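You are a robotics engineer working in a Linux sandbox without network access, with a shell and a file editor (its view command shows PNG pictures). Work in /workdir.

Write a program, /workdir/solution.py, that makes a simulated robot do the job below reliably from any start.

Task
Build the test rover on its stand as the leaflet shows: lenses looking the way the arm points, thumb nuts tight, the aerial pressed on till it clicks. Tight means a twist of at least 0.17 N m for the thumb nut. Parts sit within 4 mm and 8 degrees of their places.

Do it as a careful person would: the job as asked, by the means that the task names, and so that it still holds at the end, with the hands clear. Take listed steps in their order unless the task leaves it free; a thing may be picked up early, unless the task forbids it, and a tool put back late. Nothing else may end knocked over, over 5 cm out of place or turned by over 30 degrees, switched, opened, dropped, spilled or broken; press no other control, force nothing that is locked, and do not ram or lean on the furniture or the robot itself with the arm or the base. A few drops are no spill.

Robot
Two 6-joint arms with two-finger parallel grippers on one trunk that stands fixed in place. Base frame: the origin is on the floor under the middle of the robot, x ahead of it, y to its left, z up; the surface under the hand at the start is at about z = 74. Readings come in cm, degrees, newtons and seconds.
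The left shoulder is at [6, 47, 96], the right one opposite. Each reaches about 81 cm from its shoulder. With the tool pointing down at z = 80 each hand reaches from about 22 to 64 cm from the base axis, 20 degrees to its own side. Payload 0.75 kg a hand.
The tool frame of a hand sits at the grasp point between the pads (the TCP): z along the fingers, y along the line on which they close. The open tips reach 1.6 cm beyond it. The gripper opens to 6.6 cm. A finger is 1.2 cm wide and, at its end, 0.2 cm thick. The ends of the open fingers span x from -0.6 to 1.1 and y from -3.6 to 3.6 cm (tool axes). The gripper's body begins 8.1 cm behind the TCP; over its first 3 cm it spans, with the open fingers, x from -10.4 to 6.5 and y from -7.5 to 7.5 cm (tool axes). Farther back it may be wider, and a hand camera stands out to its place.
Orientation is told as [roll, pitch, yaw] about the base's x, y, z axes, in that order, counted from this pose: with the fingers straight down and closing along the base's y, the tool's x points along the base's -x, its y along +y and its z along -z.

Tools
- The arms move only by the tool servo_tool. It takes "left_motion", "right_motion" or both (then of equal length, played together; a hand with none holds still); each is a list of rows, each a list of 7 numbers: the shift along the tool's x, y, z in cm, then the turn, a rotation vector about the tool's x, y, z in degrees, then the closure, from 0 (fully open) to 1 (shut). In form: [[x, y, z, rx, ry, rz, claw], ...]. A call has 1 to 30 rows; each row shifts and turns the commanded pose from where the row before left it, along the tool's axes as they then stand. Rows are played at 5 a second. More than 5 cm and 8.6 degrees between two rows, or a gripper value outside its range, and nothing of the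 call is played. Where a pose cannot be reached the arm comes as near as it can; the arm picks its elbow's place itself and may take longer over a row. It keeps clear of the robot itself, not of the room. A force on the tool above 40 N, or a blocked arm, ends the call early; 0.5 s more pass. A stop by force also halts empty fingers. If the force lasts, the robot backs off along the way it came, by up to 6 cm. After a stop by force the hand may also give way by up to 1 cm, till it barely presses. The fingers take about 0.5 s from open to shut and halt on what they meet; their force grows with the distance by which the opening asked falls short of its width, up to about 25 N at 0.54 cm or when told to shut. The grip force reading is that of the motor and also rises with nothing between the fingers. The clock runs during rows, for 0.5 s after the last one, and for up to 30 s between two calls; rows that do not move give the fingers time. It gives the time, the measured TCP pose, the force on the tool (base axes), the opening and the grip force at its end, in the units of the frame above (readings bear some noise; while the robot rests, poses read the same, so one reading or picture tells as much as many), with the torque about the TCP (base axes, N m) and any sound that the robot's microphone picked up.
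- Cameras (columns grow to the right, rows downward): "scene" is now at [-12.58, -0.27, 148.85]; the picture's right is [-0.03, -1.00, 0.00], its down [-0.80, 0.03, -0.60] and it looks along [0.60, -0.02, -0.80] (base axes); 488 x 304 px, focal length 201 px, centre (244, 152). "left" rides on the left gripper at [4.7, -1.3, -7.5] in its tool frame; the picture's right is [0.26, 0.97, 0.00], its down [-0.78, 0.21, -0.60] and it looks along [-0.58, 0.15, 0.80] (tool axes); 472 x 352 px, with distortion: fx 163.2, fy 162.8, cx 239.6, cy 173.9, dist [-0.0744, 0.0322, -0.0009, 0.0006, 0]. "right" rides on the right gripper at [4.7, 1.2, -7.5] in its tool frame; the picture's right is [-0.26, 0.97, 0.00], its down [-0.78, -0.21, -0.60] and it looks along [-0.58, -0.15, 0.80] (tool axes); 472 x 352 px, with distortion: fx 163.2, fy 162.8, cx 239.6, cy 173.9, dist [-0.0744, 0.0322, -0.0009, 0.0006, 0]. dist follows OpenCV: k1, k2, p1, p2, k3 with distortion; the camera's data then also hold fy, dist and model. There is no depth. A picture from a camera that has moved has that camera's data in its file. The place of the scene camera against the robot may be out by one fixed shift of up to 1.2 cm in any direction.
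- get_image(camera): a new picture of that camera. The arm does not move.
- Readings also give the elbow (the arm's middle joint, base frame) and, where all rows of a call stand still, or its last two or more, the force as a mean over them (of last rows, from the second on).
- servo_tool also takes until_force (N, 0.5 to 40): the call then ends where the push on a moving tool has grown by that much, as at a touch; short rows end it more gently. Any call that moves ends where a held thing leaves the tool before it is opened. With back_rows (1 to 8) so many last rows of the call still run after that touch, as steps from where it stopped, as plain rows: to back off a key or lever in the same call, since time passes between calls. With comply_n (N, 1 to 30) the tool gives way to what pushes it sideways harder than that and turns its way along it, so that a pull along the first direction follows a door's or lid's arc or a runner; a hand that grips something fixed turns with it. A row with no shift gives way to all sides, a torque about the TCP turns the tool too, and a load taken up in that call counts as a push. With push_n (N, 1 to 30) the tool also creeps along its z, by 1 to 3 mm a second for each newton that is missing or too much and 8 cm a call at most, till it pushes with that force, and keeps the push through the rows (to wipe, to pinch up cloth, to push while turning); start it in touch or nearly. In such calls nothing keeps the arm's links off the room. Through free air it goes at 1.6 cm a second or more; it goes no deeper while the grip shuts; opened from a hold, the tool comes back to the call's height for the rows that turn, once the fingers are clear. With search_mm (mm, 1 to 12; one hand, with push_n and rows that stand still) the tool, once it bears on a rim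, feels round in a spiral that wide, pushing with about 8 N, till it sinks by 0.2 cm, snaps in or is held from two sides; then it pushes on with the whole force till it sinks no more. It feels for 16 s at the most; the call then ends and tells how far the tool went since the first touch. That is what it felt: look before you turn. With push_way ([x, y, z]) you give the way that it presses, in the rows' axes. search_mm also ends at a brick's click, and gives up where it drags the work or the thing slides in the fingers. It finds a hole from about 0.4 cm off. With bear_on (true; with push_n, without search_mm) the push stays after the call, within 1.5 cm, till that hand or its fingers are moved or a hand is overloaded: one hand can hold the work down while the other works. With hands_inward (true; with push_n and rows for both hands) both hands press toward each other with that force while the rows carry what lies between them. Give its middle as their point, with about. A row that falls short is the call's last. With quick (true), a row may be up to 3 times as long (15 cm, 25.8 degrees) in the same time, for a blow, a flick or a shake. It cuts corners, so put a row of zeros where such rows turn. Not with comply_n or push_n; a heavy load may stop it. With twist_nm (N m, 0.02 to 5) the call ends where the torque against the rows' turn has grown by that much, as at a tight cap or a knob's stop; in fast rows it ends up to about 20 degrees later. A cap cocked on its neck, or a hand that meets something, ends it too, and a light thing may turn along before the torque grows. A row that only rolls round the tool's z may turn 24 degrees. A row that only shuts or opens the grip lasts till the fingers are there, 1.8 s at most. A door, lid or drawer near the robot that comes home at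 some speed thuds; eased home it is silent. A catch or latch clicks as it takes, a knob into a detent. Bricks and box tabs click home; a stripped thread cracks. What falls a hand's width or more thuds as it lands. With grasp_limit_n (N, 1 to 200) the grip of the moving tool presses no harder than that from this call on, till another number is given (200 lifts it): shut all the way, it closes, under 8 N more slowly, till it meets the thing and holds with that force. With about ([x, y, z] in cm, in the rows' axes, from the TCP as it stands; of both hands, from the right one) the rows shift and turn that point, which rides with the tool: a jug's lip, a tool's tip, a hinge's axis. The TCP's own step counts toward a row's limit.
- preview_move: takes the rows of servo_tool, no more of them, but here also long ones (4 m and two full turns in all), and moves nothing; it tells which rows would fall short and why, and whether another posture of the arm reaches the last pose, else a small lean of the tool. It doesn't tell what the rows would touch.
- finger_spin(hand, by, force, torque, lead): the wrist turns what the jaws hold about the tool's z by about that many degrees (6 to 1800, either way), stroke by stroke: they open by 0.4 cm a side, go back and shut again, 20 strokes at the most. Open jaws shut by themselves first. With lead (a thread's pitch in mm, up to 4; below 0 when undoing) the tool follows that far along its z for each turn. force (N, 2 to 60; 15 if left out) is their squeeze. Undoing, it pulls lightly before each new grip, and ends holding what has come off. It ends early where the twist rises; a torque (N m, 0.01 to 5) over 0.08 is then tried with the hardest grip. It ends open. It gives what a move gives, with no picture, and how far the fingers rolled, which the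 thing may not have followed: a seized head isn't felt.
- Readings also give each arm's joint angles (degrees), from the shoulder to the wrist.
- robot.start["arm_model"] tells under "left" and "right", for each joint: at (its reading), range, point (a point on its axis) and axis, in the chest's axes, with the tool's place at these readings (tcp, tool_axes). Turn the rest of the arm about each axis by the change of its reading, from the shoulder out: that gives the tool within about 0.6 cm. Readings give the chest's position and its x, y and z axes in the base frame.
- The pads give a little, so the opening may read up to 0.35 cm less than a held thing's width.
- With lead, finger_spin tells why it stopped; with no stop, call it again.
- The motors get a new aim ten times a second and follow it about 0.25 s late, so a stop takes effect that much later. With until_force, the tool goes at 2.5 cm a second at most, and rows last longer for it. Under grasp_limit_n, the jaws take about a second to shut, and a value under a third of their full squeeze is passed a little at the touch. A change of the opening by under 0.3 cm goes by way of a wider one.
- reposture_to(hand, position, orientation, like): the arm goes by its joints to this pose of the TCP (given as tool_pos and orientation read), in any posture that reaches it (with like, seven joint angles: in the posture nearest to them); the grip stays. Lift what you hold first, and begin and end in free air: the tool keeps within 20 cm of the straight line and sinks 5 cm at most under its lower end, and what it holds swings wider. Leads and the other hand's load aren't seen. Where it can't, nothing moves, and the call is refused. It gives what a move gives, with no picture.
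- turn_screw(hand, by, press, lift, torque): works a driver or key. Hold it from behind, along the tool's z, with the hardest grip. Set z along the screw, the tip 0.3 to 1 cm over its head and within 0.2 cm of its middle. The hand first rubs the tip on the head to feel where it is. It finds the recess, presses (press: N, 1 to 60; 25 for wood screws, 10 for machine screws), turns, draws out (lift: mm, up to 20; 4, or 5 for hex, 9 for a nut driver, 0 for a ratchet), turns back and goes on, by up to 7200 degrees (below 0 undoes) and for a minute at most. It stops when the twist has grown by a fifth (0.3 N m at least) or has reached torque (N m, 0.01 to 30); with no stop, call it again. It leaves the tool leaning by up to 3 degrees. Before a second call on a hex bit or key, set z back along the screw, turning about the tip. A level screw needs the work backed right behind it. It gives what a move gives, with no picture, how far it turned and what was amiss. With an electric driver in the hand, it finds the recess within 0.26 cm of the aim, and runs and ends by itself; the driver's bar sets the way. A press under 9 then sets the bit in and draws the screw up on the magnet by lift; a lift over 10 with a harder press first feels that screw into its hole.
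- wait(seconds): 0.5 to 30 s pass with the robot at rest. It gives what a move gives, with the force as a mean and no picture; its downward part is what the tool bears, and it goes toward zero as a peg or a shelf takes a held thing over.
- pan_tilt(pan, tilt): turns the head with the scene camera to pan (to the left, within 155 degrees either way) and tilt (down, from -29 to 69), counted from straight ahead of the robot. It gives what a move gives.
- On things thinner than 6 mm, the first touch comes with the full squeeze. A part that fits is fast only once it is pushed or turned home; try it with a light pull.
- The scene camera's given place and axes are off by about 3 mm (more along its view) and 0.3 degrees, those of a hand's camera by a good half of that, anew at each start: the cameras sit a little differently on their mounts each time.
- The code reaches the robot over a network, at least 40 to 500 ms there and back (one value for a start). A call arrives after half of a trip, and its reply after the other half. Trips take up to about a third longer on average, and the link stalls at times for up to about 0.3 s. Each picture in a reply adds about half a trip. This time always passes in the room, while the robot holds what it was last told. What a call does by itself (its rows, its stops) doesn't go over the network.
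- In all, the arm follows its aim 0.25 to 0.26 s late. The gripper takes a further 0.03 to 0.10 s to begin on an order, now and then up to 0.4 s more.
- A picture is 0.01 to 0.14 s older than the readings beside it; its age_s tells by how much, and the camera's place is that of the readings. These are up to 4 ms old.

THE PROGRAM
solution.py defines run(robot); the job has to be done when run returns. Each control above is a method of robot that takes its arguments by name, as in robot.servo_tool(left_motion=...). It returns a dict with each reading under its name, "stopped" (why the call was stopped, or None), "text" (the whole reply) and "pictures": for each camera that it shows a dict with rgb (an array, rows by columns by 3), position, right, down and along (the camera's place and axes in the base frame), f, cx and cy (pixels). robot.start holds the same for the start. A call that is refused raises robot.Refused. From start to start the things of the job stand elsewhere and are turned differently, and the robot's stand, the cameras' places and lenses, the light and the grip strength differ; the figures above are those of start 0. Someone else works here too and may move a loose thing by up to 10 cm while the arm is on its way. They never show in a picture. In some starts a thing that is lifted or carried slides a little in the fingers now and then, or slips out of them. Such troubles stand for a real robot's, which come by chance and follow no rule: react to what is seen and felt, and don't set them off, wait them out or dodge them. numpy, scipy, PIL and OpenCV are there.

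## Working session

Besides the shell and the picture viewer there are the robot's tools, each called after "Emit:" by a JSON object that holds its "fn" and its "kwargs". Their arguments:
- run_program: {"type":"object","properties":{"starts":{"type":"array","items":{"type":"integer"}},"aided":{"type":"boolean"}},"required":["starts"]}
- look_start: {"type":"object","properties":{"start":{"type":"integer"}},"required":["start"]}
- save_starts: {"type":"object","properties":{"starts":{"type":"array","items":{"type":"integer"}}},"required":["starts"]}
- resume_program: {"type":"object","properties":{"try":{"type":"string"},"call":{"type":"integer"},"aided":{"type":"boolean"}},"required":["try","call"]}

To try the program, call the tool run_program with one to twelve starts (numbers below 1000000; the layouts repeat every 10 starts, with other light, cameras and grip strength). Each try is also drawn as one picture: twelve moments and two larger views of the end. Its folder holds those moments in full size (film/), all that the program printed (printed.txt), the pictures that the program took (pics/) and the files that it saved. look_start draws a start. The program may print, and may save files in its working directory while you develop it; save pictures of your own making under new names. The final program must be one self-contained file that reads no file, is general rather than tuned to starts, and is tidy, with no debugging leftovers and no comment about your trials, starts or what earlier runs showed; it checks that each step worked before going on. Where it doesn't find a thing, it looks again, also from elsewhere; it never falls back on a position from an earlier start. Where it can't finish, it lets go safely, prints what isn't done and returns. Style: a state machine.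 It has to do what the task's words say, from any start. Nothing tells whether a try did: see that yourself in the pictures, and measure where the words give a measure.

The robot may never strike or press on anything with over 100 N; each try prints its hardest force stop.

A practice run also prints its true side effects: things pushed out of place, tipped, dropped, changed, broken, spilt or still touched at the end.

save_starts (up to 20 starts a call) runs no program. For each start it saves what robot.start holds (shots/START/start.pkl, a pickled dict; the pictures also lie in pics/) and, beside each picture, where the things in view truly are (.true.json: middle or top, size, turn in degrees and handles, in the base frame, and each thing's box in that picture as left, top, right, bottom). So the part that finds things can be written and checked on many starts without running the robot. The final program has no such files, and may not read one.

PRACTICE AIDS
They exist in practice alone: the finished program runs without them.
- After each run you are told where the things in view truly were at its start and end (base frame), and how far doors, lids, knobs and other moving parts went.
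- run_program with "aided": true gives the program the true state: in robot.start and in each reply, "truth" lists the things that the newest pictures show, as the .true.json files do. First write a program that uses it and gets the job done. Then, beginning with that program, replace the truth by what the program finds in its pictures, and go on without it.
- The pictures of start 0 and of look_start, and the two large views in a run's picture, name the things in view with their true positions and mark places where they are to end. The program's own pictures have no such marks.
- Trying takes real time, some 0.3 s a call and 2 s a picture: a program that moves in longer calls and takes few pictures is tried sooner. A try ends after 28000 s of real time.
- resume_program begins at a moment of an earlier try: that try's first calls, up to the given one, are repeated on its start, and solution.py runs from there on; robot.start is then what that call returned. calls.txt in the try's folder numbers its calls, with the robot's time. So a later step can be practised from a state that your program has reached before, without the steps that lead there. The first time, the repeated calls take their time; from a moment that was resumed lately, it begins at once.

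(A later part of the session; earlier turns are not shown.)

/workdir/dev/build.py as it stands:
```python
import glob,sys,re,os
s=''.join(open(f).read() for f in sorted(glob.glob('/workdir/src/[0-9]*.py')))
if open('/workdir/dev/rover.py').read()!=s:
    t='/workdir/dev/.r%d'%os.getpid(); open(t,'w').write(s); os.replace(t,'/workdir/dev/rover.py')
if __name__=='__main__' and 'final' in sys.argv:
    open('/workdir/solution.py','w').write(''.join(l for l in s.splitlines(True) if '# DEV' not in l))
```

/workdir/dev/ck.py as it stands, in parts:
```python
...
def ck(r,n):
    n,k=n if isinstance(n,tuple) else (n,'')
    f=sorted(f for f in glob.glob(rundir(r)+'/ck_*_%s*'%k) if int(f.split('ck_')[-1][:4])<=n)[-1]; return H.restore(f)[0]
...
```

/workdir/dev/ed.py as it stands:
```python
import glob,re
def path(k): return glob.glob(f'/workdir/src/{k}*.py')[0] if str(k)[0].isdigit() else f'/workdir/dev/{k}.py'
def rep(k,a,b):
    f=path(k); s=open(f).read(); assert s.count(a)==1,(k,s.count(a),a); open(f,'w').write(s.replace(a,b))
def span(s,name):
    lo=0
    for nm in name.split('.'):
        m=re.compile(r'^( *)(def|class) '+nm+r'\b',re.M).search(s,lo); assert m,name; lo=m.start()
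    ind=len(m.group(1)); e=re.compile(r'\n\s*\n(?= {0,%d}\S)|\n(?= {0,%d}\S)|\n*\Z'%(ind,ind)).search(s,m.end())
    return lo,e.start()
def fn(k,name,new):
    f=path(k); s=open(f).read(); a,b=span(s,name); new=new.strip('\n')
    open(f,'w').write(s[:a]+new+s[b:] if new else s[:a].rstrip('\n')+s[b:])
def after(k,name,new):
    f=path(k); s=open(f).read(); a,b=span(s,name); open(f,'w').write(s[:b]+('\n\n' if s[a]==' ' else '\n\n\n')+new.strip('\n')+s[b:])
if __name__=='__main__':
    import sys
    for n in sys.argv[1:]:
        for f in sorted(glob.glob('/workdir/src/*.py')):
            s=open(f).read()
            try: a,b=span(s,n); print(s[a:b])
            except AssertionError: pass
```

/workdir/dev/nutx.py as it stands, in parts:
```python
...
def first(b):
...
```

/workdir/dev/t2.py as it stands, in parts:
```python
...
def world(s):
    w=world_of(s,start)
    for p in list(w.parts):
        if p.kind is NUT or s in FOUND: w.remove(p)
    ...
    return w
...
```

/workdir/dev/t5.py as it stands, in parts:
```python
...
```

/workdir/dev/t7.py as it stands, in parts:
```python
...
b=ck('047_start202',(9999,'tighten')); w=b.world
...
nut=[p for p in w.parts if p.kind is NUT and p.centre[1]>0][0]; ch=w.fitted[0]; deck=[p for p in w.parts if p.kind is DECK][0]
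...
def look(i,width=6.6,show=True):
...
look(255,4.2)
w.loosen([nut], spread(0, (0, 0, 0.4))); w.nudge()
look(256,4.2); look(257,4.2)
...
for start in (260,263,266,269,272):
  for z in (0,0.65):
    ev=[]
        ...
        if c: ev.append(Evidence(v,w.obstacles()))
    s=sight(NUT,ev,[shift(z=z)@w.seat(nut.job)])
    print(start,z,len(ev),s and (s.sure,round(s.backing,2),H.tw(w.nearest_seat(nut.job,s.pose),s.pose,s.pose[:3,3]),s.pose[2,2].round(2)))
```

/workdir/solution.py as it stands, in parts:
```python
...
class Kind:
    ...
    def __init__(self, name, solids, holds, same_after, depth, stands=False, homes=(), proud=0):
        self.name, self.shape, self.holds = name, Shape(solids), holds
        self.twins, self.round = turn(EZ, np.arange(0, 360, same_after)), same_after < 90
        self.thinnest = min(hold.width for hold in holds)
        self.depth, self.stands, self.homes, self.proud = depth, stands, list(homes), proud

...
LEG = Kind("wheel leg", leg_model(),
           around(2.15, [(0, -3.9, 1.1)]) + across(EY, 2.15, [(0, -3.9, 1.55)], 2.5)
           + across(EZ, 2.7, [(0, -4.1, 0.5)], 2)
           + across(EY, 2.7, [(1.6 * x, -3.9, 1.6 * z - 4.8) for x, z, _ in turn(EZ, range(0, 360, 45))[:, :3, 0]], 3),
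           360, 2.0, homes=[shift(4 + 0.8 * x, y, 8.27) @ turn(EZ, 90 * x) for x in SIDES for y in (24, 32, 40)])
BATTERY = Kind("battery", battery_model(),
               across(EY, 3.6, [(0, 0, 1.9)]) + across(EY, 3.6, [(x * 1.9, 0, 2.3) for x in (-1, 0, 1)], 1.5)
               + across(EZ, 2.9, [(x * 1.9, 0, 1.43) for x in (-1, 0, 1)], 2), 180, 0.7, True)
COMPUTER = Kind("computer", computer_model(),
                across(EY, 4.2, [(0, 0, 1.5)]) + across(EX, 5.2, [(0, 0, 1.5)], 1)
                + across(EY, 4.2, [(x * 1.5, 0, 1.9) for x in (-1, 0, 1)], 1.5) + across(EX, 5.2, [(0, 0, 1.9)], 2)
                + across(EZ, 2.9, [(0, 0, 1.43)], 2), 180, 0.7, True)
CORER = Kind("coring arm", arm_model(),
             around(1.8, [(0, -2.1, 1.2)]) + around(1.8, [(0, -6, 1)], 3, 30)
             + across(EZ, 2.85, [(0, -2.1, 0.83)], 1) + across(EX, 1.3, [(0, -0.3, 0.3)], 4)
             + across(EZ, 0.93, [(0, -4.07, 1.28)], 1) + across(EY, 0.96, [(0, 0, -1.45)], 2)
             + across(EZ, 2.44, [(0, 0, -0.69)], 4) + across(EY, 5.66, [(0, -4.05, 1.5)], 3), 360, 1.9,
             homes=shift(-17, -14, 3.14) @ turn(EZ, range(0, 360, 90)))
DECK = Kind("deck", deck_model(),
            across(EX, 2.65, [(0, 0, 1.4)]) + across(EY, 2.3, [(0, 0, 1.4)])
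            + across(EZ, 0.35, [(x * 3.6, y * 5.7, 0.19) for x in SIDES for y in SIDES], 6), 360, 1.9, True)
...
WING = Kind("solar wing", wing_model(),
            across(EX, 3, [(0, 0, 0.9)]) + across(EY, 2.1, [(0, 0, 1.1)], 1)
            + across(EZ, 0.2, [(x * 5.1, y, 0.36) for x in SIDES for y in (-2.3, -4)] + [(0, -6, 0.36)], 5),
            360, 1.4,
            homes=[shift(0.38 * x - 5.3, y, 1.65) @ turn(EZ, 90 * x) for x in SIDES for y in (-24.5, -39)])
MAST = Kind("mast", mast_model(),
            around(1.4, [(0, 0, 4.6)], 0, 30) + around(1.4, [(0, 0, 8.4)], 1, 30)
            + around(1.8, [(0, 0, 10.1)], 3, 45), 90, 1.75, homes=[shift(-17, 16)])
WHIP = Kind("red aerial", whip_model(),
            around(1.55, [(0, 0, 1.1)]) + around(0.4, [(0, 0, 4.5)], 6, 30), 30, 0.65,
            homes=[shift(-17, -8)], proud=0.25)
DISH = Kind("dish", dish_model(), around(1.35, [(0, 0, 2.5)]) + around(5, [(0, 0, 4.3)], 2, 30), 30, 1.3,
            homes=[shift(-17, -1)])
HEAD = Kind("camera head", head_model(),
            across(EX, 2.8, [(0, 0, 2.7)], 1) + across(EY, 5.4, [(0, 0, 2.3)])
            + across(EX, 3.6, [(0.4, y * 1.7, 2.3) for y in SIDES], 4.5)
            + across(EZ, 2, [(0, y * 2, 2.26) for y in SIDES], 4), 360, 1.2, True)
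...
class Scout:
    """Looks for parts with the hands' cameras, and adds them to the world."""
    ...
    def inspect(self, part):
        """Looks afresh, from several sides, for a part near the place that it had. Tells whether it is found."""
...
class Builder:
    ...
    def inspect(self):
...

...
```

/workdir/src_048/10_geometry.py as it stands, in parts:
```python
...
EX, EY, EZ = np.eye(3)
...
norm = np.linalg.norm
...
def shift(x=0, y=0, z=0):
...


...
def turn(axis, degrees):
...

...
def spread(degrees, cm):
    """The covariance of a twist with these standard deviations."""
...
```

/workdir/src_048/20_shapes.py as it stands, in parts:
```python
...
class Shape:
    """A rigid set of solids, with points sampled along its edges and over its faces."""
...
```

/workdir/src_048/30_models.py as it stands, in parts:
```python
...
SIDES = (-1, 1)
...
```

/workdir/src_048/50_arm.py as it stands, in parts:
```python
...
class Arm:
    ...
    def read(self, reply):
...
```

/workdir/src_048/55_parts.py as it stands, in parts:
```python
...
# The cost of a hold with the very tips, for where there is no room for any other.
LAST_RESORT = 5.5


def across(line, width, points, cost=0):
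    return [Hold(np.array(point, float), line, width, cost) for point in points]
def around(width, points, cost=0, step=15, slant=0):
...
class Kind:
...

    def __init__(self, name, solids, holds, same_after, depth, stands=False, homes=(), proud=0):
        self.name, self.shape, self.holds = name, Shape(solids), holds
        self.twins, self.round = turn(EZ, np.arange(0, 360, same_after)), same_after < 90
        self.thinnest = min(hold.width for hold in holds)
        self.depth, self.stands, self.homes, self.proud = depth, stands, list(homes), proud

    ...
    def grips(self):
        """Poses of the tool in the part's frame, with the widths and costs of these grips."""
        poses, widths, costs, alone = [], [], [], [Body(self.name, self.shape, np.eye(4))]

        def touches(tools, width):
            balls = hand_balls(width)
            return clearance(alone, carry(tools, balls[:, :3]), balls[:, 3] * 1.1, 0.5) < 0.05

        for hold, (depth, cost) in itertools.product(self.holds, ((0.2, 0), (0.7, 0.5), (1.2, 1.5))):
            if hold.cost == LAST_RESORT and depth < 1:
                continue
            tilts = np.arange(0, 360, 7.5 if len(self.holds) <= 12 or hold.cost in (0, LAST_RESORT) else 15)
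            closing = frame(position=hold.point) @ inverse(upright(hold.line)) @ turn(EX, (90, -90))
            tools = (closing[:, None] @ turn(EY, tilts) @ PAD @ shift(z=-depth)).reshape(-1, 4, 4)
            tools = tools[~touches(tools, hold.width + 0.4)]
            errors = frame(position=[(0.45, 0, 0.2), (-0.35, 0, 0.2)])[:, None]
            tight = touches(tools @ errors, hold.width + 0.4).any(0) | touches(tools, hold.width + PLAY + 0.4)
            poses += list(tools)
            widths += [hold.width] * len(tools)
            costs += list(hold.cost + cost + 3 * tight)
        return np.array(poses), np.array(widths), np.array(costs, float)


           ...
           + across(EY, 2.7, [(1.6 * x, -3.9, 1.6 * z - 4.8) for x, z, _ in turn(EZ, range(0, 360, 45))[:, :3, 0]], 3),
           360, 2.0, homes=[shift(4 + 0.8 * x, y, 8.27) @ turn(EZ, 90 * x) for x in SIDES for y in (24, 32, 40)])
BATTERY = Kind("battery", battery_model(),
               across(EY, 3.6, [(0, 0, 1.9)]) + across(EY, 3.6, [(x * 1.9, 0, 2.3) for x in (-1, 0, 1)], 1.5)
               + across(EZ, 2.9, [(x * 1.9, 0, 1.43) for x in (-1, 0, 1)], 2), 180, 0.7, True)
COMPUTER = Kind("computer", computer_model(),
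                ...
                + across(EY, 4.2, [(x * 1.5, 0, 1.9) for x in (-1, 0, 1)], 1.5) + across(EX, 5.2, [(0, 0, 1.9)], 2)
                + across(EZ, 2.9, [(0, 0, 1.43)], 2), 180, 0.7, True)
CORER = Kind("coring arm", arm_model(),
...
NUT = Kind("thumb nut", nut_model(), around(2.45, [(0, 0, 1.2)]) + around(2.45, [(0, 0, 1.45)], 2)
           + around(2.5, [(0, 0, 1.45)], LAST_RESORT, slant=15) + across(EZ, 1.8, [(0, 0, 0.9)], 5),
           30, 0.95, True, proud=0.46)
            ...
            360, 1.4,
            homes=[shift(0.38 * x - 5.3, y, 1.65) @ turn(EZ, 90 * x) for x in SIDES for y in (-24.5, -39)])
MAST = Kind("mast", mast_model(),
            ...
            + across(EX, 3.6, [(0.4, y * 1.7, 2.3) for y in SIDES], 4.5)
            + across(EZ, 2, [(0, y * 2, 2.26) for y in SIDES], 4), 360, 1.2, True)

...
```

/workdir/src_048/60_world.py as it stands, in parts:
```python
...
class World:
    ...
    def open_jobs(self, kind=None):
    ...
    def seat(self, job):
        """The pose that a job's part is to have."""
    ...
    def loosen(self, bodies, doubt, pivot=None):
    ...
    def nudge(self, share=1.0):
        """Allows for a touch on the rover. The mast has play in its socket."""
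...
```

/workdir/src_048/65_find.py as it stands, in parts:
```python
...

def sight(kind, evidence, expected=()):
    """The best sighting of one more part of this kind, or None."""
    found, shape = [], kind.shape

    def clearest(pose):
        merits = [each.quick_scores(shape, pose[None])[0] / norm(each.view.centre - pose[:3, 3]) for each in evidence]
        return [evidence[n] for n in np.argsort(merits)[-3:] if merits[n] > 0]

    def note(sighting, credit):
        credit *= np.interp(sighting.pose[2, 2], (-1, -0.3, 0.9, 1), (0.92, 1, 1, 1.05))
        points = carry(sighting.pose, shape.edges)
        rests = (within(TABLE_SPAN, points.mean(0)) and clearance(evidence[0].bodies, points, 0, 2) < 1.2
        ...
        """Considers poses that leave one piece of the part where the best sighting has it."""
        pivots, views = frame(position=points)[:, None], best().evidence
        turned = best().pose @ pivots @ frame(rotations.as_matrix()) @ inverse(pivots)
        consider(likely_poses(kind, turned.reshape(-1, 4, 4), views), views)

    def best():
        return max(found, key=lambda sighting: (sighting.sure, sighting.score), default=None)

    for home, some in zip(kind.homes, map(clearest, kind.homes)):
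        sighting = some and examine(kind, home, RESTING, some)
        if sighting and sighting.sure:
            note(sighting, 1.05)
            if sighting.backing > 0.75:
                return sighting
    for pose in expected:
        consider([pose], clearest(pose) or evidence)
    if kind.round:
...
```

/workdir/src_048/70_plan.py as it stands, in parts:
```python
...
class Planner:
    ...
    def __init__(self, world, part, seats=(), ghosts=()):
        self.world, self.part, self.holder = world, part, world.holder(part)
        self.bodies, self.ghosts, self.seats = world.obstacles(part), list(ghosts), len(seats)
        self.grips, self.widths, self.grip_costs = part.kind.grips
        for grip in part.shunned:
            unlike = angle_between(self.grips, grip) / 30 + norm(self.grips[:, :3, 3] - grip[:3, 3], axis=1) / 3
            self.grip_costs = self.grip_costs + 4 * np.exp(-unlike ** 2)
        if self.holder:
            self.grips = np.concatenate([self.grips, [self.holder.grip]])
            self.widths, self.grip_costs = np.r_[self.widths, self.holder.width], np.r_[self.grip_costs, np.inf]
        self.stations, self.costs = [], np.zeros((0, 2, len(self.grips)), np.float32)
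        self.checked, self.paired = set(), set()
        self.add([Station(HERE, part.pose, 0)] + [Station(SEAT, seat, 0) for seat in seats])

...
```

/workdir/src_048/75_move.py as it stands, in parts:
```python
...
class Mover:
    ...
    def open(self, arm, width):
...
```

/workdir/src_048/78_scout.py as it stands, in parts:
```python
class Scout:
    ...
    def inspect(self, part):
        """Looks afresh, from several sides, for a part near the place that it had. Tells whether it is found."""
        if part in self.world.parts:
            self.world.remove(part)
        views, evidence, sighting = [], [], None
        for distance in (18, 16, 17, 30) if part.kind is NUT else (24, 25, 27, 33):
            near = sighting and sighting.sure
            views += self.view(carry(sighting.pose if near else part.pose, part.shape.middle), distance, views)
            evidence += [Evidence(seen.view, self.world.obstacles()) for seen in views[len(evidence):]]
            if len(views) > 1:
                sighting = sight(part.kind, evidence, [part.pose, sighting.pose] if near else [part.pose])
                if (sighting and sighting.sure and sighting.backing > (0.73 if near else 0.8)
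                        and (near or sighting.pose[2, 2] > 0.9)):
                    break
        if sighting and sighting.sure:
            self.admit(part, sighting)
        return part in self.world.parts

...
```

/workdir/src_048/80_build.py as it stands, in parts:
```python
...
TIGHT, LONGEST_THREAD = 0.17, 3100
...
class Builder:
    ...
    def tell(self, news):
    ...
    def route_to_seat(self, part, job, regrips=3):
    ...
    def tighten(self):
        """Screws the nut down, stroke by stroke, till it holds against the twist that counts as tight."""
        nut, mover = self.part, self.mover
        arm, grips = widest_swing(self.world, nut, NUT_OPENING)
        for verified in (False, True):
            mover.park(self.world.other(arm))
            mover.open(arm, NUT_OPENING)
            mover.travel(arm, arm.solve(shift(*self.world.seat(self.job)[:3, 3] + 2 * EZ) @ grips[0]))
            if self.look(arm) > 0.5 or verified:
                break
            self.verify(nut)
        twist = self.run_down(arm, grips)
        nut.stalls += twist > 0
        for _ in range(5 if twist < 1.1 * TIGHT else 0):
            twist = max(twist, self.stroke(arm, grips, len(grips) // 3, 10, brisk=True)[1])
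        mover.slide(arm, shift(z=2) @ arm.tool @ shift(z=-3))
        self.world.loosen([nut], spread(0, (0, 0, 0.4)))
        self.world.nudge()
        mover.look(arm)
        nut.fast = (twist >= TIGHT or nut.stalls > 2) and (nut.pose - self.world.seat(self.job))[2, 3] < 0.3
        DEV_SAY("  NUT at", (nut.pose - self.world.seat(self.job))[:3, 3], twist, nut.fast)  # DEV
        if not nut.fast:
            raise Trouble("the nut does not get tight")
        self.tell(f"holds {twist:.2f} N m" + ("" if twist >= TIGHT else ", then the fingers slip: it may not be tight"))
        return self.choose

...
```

```bash
cd /workdir/dev; cat > e_.py <<'E'
from ed import *
rep('55','''LAST_RESORT = 5.5
''','''LAST_RESORT = 5.5
# The cost of a spare hold, which is tried only where the others lead nowhere.
SPARE = 12
''')
rep('55','stands=False, homes=(), proud=0):','stands=False, homes=(), proud=0, spares=()):')
rep('55','self.name, self.shape, self.holds = name, Shape(solids), holds','self.name, self.shape, self.few_holds = name, Shape(solids), len(holds) <= 12\n        self.holds = holds + [hold._replace(cost=SPARE) for hold in spares]')
rep('55','''            tilts = np.arange(0, 360, 7.5 if len(self.holds) <= 12 or hold.cost in (0, LAST_RESORT) else 15)
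''','''            fine = self.few_holds and hold.cost < SPARE or hold.cost in (0, LAST_RESORT)
            tilts = np.arange(0, 360, 7.5 if fine else 15)
''')
rep('55','''for x in SIDES for y in (24, 32, 40)])''','''for x in SIDES for y in (24, 32, 40)],
           spares=around(0.98, [(0, 0, -1.25)], step=90) + across(EZ, 2.45, [(0, 0, -0.76)])
           + across(EX, 1.42, [(0, -0.7, 0.2)])
           + [across(line, 5.82, [(0, -3.9, -4.8)])[0] for line in turn(EY, range(0, 180, 30))[:, :3, 0]])''')
rep('55','''1.43) for x in (-1, 0, 1)], 2), 180, 0.7, True)''','''1.43) for x in (-1, 0, 1)], 2), 180, 0.7, True,
               spares=across(EY, 3.6, [(x * 2.4, 0, z) for x in SIDES for z in (0.6, 2.4)]))''')
rep('55','''across(EZ, 2.9, [(0, 0, 1.43)], 2), 180, 0.7, True)''','''across(EZ, 2.9, [(0, 0, 1.43)], 2), 180, 0.7, True,
                spares=across(EY, 4.2, [(x * 1.9, 0, z) for x in SIDES for z in (0.6, 1.9)])
                + across(EX, 5.2, [(0, y * 1.4, z) for y in SIDES for z in (0.6, 1.9)]))''')
rep('55','''for x in SIDES for y in (-24.5, -39)])''','''for x in SIDES for y in (-24.5, -39)],
            spares=across(EY, 0.6, [(0, 0.36, -0.9)]) + across(EX, 2.34, [(0, 0.36, -0.9)])
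            + across(EZ, 3, [(0, 0.36, 0)]) + across(EZ, 0.2, [(x, -6.2, 0.36) for x in (-5.1, -2.5, 2.5, 5.1)]))''')
rep('55','''for y in SIDES], 4), 360, 1.2, True)''','''for y in SIDES], 4), 360, 1.2, True,
            spares=around(1.72, [(0, 0, 0.6)], step=90)
            + across(EY, 5.4, [(x * 0.9, 0, z) for x in SIDES for z in (1.8, 2.8)]))''')
rep('70','''        self.grips, self.widths, self.grip_costs = part.kind.grips
''','''        usable = (part.kind.grips[2] < SPARE) | (part.dead_ends > 0)
        self.grips, self.widths, self.grip_costs = (column[usable] for column in part.kind.grips)
''')
rep('65','def sight(kind, evidence, expected=()):','def sight(kind, evidence, expected=(), homes=()):')
rep('65','''    """The best sighting of one more part of this kind, or None."""
    found, shape = [], kind.shape
''','''    """The best sighting of one more part of this kind, or None. Its holders and the homes given are tried first."""
    found, shape, homes = [], kind.shape, [*kind.homes, *homes]
''')
rep('65','zip(kind.homes, map(clearest, kind.homes))','zip(homes, map(clearest, homes))')
rep('78','''        views, evidence, sighting = [], [], None
''','''        views, evidence, sighting = [], [], None
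        studs = [shift(z=height) @ seat for seat in map(self.world.seat, self.world.open_jobs(NUT))
                 for height in (0, NUT.proud) if part.kind is NUT and norm((seat - part.pose)[:3, 3]) < 3]
''')
rep('78','[part.pose, sighting.pose] if near else [part.pose])','[part.pose, sighting.pose] if near else [part.pose], studs)')
rep('80','''        self.world.loosen([nut], spread(0, (0, 0, 0.4)))
        self.world.nudge()
        mover.look(arm)
        nut.fast = (twist >= TIGHT or nut.stalls > 2) and (nut.pose - self.world.seat(self.job))[2, 3] < 0.3
''','''        nut.pose = self.world.seat(self.job)
        self.world.loosen([nut], spread(0, (0.05, 0.05, 0.3)))
        self.world.nudge()
        down = self.look(arm) > 0.5 and (nut.pose - self.world.seat(self.job))[2, 3] < 0.3
        nut.fast = twist >= TIGHT and down or nut.stalls > 2
''')
rep('80','''        self.tell(f"holds {twist:.2f} N m" + ("" if twist >= TIGHT else ", then the fingers slip: it may not be tight"))''',
'''        self.tell(f"holds {twist:.2f} N m" + ("" if twist >= TIGHT and down else ", but may not be tight"))''')
E
./py e_.py && ./py build.py && python3 - <<'E'
s=open('/workdir/dev/t7.py').read()
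s=s.replace("w.loosen([nut], spread(0, (0, 0, 0.4))); w.nudge()","nut.pose=w.seat(nut.job); w.loosen([nut], spread(0, (0.05, 0.05, 0.3))); w.nudge()\nimport copy\nif 'high' in sys.argv: look(255,4.2); look(255,4.2); sys.exit()")
s=s.replace("[shift(z=z)@w.seat(nut.job)])","[shift(z=z)@w.seat(nut.job)],[w.seat(nut.job),shift(z=0.46)@w.seat(nut.job)])").replace("for z in (0,0.65)","for z in (0.65,)")
open('/workdir/dev/t7.py','w').write(s)
E
./py t7.py | cut -c1-150 | tail -13; ./py t7.py high | cut -c1-150| tail -2
cat >> t5.py <<'E'
for de in (0,1,2,3):
    p.dead_ends=de; c,r=b.route_to_seat(p,job); print(de,c,[s.grip[:3,3].round(1) for s in r])
E
./py t5.py | tail -11 | cut -c1-250
```

```text
256 1262_left.png ('0.87', 'nut 0.94/76', 'deck 0.90/159', 'ch 0.85/13') cam 0.4 0.13 nut [ 0.3   0.3  -0.    0.05 -0.04 -0.02] ch [-0.3   0.   -0.5  
257 1265_left.png ('0.88', 'nut 0.93/76', 'deck 0.87/144', 'ch 0.00/0') cam 0.1 0.09 nut [ 0.4   0.6  -0.    0.03  0.06  0.07] ch [-0.3  -0.   -0.4  -
258 1268_left.png ('0.85', 'nut 0.94/54', 'deck 0.86/184', 'ch 0.83/44') cam 0.1 0.05 nut [ 0.4   0.6  -0.    0.03  0.05  0.06] ch [-0.3  -0.1   0.1  
259 1270_left.png ('0.81', 'nut 0.90/47', 'deck 0.90/159', 'ch 0.80/41') cam 0.3 0.15 nut [0.5  0.7  0.   0.03 0.05 0.08] ch [-0.4  -0.2   0.1   0.02 
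260 1272_left.png ('0.88', 'nut 0.94/61', 'deck 0.90/228', 'ch 0.80/66') cam 0.2 0.07 nut [0.5  0.7  0.   0.03 0.04 0.08] ch [-0.4  -0.2   0.1   0.04 
261 1274_left.png ('0.88', 'nut 0.96/63', 'deck 0.85/178', 'ch 0.82/34') cam 0.2 0.10 nut [0.5  0.7  0.   0.04 0.03 0.06] ch [-0.4  -0.2   0.2   0.05 
262 1276_left.png ('0.81', 'nut 0.94/55', 'deck 0.90/153', 'ch 0.85/36') cam 0.2 0.09 nut [0.5  0.6  0.   0.02 0.04 0.07] ch [-0.3  -0.2   0.1   0.04 
263 1278_left.png ('0.86', 'nut 0.89/67', 'deck 0.88/170', 'ch 0.86/34') cam 0.1 0.05 nut [0.5  0.6  0.   0.02 0.03 0.07] ch [-0.3  -0.2   0.1   0.04 
260 0.65 3 (np.True_, np.float64(0.95), array([-0.  , -0.1 ,  0.  ,  0.03, -0.07,  0.28]), np.float64(1.0))
263 0.65 3 (np.True_, np.float64(0.94), array([ 0.  ,  0.  , -0.  ,  0.08, -0.02,  0.28]), np.float64(1.0))
266 0.65 3 (np.True_, np.float64(0.94), array([-0.  ,  0.1 , -0.  ,  0.07, -0.04,  0.29]), np.float64(1.0))
269 0.65 3 (np.True_, np.float64(0.93), array([-0.  , -0.  ,  0.  ,  0.02, -0.09,  0.29]), np.float64(1.0))
272 0.65 3 (np.True_, np.float64(0.94), array([ 0.  , -0.  ,  0.  ,  0.03, -0.07,  0.33]), np.float64(1.0))
255 1063_left.png ('0.79', 'nut 0.45/83', 'deck 0.86/145', 'ch 0.00/0') cam 0.1 0.06 nut [-0.1  -0.3   0.    0.03  0.05  0.18] ch [-0.2  -0.   -1.1  -
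255 1063_left.png ('0.79', 'nut 0.44/78', 'deck 0.86/146', 'ch 0.00/0') cam 0.1 0.04 nut [-0.1  -0.5   0.    0.05  0.06  0.18] ch [-0.2   0.   -1.1  -
[519 0s 1s]   route 24.1 (0.9s) [('left', 2.45, 'AIR', 'tilt 90'), ('right', 2.15, 'SEAT', 'tilt 37')]
24.078794
[46  0]
[519 0s 1s]   route inf (0.6s) []
0 inf []
[519 0s 2s]   route 24.1 (0.8s) [('left', 2.45, 'AIR', 'tilt 90'), ('right', 2.15, 'SEAT', 'tilt 37')]
1 24.078794 [array([ 0.5,  0.6, -0.8]), array([ 0. , -4.3,  1.1])]
[519 0s 3s]   route 24.1 (0.9s) [('left', 2.45, 'AIR', 'tilt 90'), ('right', 2.15, 'SEAT', 'tilt 37')]
2 24.078794 [array([ 0.5,  0.6, -0.8]), array([ 0. , -4.3,  1.1])]
[519 0s 4s]   route 24.1 (0.8s) [('left', 2.45, 'AIR', 'tilt 90'), ('right', 2.15, 'SEAT', 'tilt 37')]
3 24.078794 [array([ 0.5,  0.6, -0.8]), array([ 0. , -4.3,  1.1])]
```

```bash
cd /workdir/dev; cat > e_.py <<'E'
from ed import *
rep('80','down = self.look(arm) > 0.5 and','down = self.look(arm) > 0.55 and')
E
./py e_.py && ./py build.py && python3 build.py final && cd .. && awk 'length>120' solution.py; python3 -m pyflakes solution.py 2>&1 | head; diff tmp/solution_048.py solution.py; cd dev; cat > t8.py <<'E'
import importlib.util,time,numpy as np
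def L(f):
    s=importlib.util.spec_from_file_location('m',f); m=importlib.util.module_from_spec(s); s.loader.exec_module(m); return m
a,b=L('/workdir/tmp/solution_048.py'),L('/workdir/solution.py')
for k in 'CHASSIS LEG BATTERY COMPUTER CORER DECK NUT WING MAST WHIP DISH HEAD'.split():
    t=time.time(); g=getattr(b,k).grips; t=time.time()-t; o=getattr(a,k).grips; u=g[2]<b.SPARE
    print(k,len(u),u.sum(),np.allclose(g[0][u],o[0]),getattr(a,k).thinnest,getattr(b,k).thinnest,'%.1f'%t)
E
./py t8.py
```

```text
python3.13: No module named pyflakes
927a928,929
> # The cost of a spare hold, which is tried only where the others lead nowhere.
> SPARE = 12
945,946c947,949
<     def __init__(self, name, solids, holds, same_after, depth, stands=False, homes=(), proud=0):
<         self.name, self.shape, self.holds = name, Shape(solids), holds
---
>     def __init__(self, name, solids, holds, same_after, depth, stands=False, homes=(), proud=0, spares=()):
>         self.name, self.shape, self.few_holds = name, Shape(solids), len(holds) <= 12
>         self.holds = holds + [hold._replace(cost=SPARE) for hold in spares]
966c969,970
<             tilts = np.arange(0, 360, 7.5 if len(self.holds) <= 12 or hold.cost in (0, LAST_RESORT) else 15)
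---
>             fine = self.few_holds and hold.cost < SPARE or hold.cost in (0, LAST_RESORT)
>             tilts = np.arange(0, 360, 7.5 if fine else 15)
993c997,1000
<            360, 2.0, homes=[shift(4 + 0.8 * x, y, 8.27) @ turn(EZ, 90 * x) for x in SIDES for y in (24, 32, 40)])
---
>            360, 2.0, homes=[shift(4 + 0.8 * x, y, 8.27) @ turn(EZ, 90 * x) for x in SIDES for y in (24, 32, 40)],
>            spares=around(0.98, [(0, 0, -1.25)], step=90) + across(EZ, 2.45, [(0, 0, -0.76)])
>            + across(EX, 1.42, [(0, -0.7, 0.2)])
>            + [across(line, 5.82, [(0, -3.9, -4.8)])[0] for line in turn(EY, range(0, 180, 30))[:, :3, 0]])
996c1003,1004
<                + across(EZ, 2.9, [(x * 1.9, 0, 1.43) for x in (-1, 0, 1)], 2), 180, 0.7, True)
---
>                + across(EZ, 2.9, [(x * 1.9, 0, 1.43) for x in (-1, 0, 1)], 2), 180, 0.7, True,
>                spares=across(EY, 3.6, [(x * 2.4, 0, z) for x in SIDES for z in (0.6, 2.4)]))
1000c1008,1010
<                 + across(EZ, 2.9, [(0, 0, 1.43)], 2), 180, 0.7, True)
---
>                 + across(EZ, 2.9, [(0, 0, 1.43)], 2), 180, 0.7, True,
>                 spares=across(EY, 4.2, [(x * 1.9, 0, z) for x in SIDES for z in (0.6, 1.9)])
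>                 + across(EX, 5.2, [(0, y * 1.4, z) for y in SIDES for z in (0.6, 1.9)]))
1017c1027,1029
<             homes=[shift(0.38 * x - 5.3, y, 1.65) @ turn(EZ, 90 * x) for x in SIDES for y in (-24.5, -39)])
---
>             homes=[shift(0.38 * x - 5.3, y, 1.65) @ turn(EZ, 90 * x) for x in SIDES for y in (-24.5, -39)],
>             spares=across(EY, 0.6, [(0, 0.36, -0.9)]) + across(EX, 2.34, [(0, 0.36, -0.9)])
>             + across(EZ, 3, [(0, 0.36, 0)]) + across(EZ, 0.2, [(x, -6.2, 0.36) for x in (-5.1, -2.5, 2.5, 5.1)]))
1029c1041,1043
<             + across(EZ, 2, [(0, y * 2, 2.26) for y in SIDES], 4), 360, 1.2, True)
---
>             + across(EZ, 2, [(0, y * 2, 2.26) for y in SIDES], 4), 360, 1.2, True,
>             spares=around(1.72, [(0, 0, 0.6)], step=90)
>             + across(EY, 5.4, [(x * 0.9, 0, z) for x in SIDES for z in (1.8, 2.8)]))
1490,1492c1504,1506
< def sight(kind, evidence, expected=()):
<     """The best sighting of one more part of this kind, or None."""
<     found, shape = [], kind.shape
---
> def sight(kind, evidence, expected=(), homes=()):
>     """The best sighting of one more part of this kind, or None. Its holders and the homes given are tried first."""
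>     found, shape, homes = [], kind.shape, [*kind.homes, *homes]
1524c1538
<     for home, some in zip(kind.homes, map(clearest, kind.homes)):
---
>     for home, some in zip(homes, map(clearest, homes)):
1628c1642,1643
<         self.grips, self.widths, self.grip_costs = part.kind.grips
---
>         usable = (part.kind.grips[2] < SPARE) | (part.dead_ends > 0)
>         self.grips, self.widths, self.grip_costs = (column[usable] for column in part.kind.grips)
2194a2210,2211
>         studs = [shift(z=height) @ seat for seat in map(self.world.seat, self.world.open_jobs(NUT))
>                  for height in (0, NUT.proud) if part.kind is NUT and norm((seat - part.pose)[:3, 3]) < 3]
2200c2217
<                 sighting = sight(part.kind, evidence, [part.pose, sighting.pose] if near else [part.pose])
---
>                 sighting = sight(part.kind, evidence, [part.pose, sighting.pose] if near else [part.pose], studs)
2506c2523,2524
<         self.world.loosen([nut], spread(0, (0, 0, 0.4)))
---
>         nut.pose = self.world.seat(self.job)
>         self.world.loosen([nut], spread(0, (0.05, 0.05, 0.3)))
2508,2509c2526,2527
<         mover.look(arm)
<         nut.fast = (twist >= TIGHT or nut.stalls > 2) and (nut.pose - self.world.seat(self.job))[2, 3] < 0.3
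---
>         down = self.look(arm) > 0.55 and (nut.pose - self.world.seat(self.job))[2, 3] < 0.3
>         nut.fast = twist >= TIGHT and down or nut.stalls > 2
2512c2530
<         self.tell(f"holds {twist:.2f} N m" + ("" if twist >= TIGHT else ", then the fingers slip: it may not be tight"))
---
>         self.tell(f"holds {twist:.2f} N m" + ("" if twist >= TIGHT and down else ", but may not be tight"))
CHASSIS 300 300 True 0.3 0.3 0.2
LEG 1652 960 True 2.15 2.15 0.2
BATTERY 2036 1460 True 2.9 2.9 0.1
COMPUTER 3168 2016 True 2.9 2.9 0.1
CORER 1044 1044 True 0.93 0.93 0.1
DECK 442 442 True 0.35 0.35 0.1
NUT 6624 6624 True 1.8 1.8 0.2
WING 1370 872 True 0.2 0.2 0.1
MAST 2056 2056 True 1.4 1.4 0.1
WHIP 4080 4080 True 0.4 0.4 0.1
DISH 1776 1776 True 1.35 1.35 0.1
HEAD 1618 1026 True 2 2 0.1
```

```bash
cd /workdir/dev; cat > e_.py <<'E'
from ed import *
rep('55','self.thinnest = min(hold.width for hold in holds)','self.thinnest = min(hold.width for hold in self.holds)')
E
./py e_.py && ./py build.py && python3 build.py final && cd .. && cp solution.py tmp/solution_049.py && python3 -c "import solution; print(solution.LEG.thinnest)"; cd dev; cat > t8.py <<'E'
from ck import *
H.say=lambda *a:None
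for n,k in ((9999,'tighten'),(64,'inspect')):
    b=ck('047_start202' if n>100 else '047_start203',(n,k)); w=b.world
    Scout.view=lambda s,*a:[]
    for p in [p for p in w.parts if p.kind in (NUT,HEAD)]: print(p.name,b.scout.inspect(p))
E
./py t8.py
```

```text
0.98
camera head False
thumb nut False
thumb nut False
camera head False
thumb nut False
thumb nut False
```

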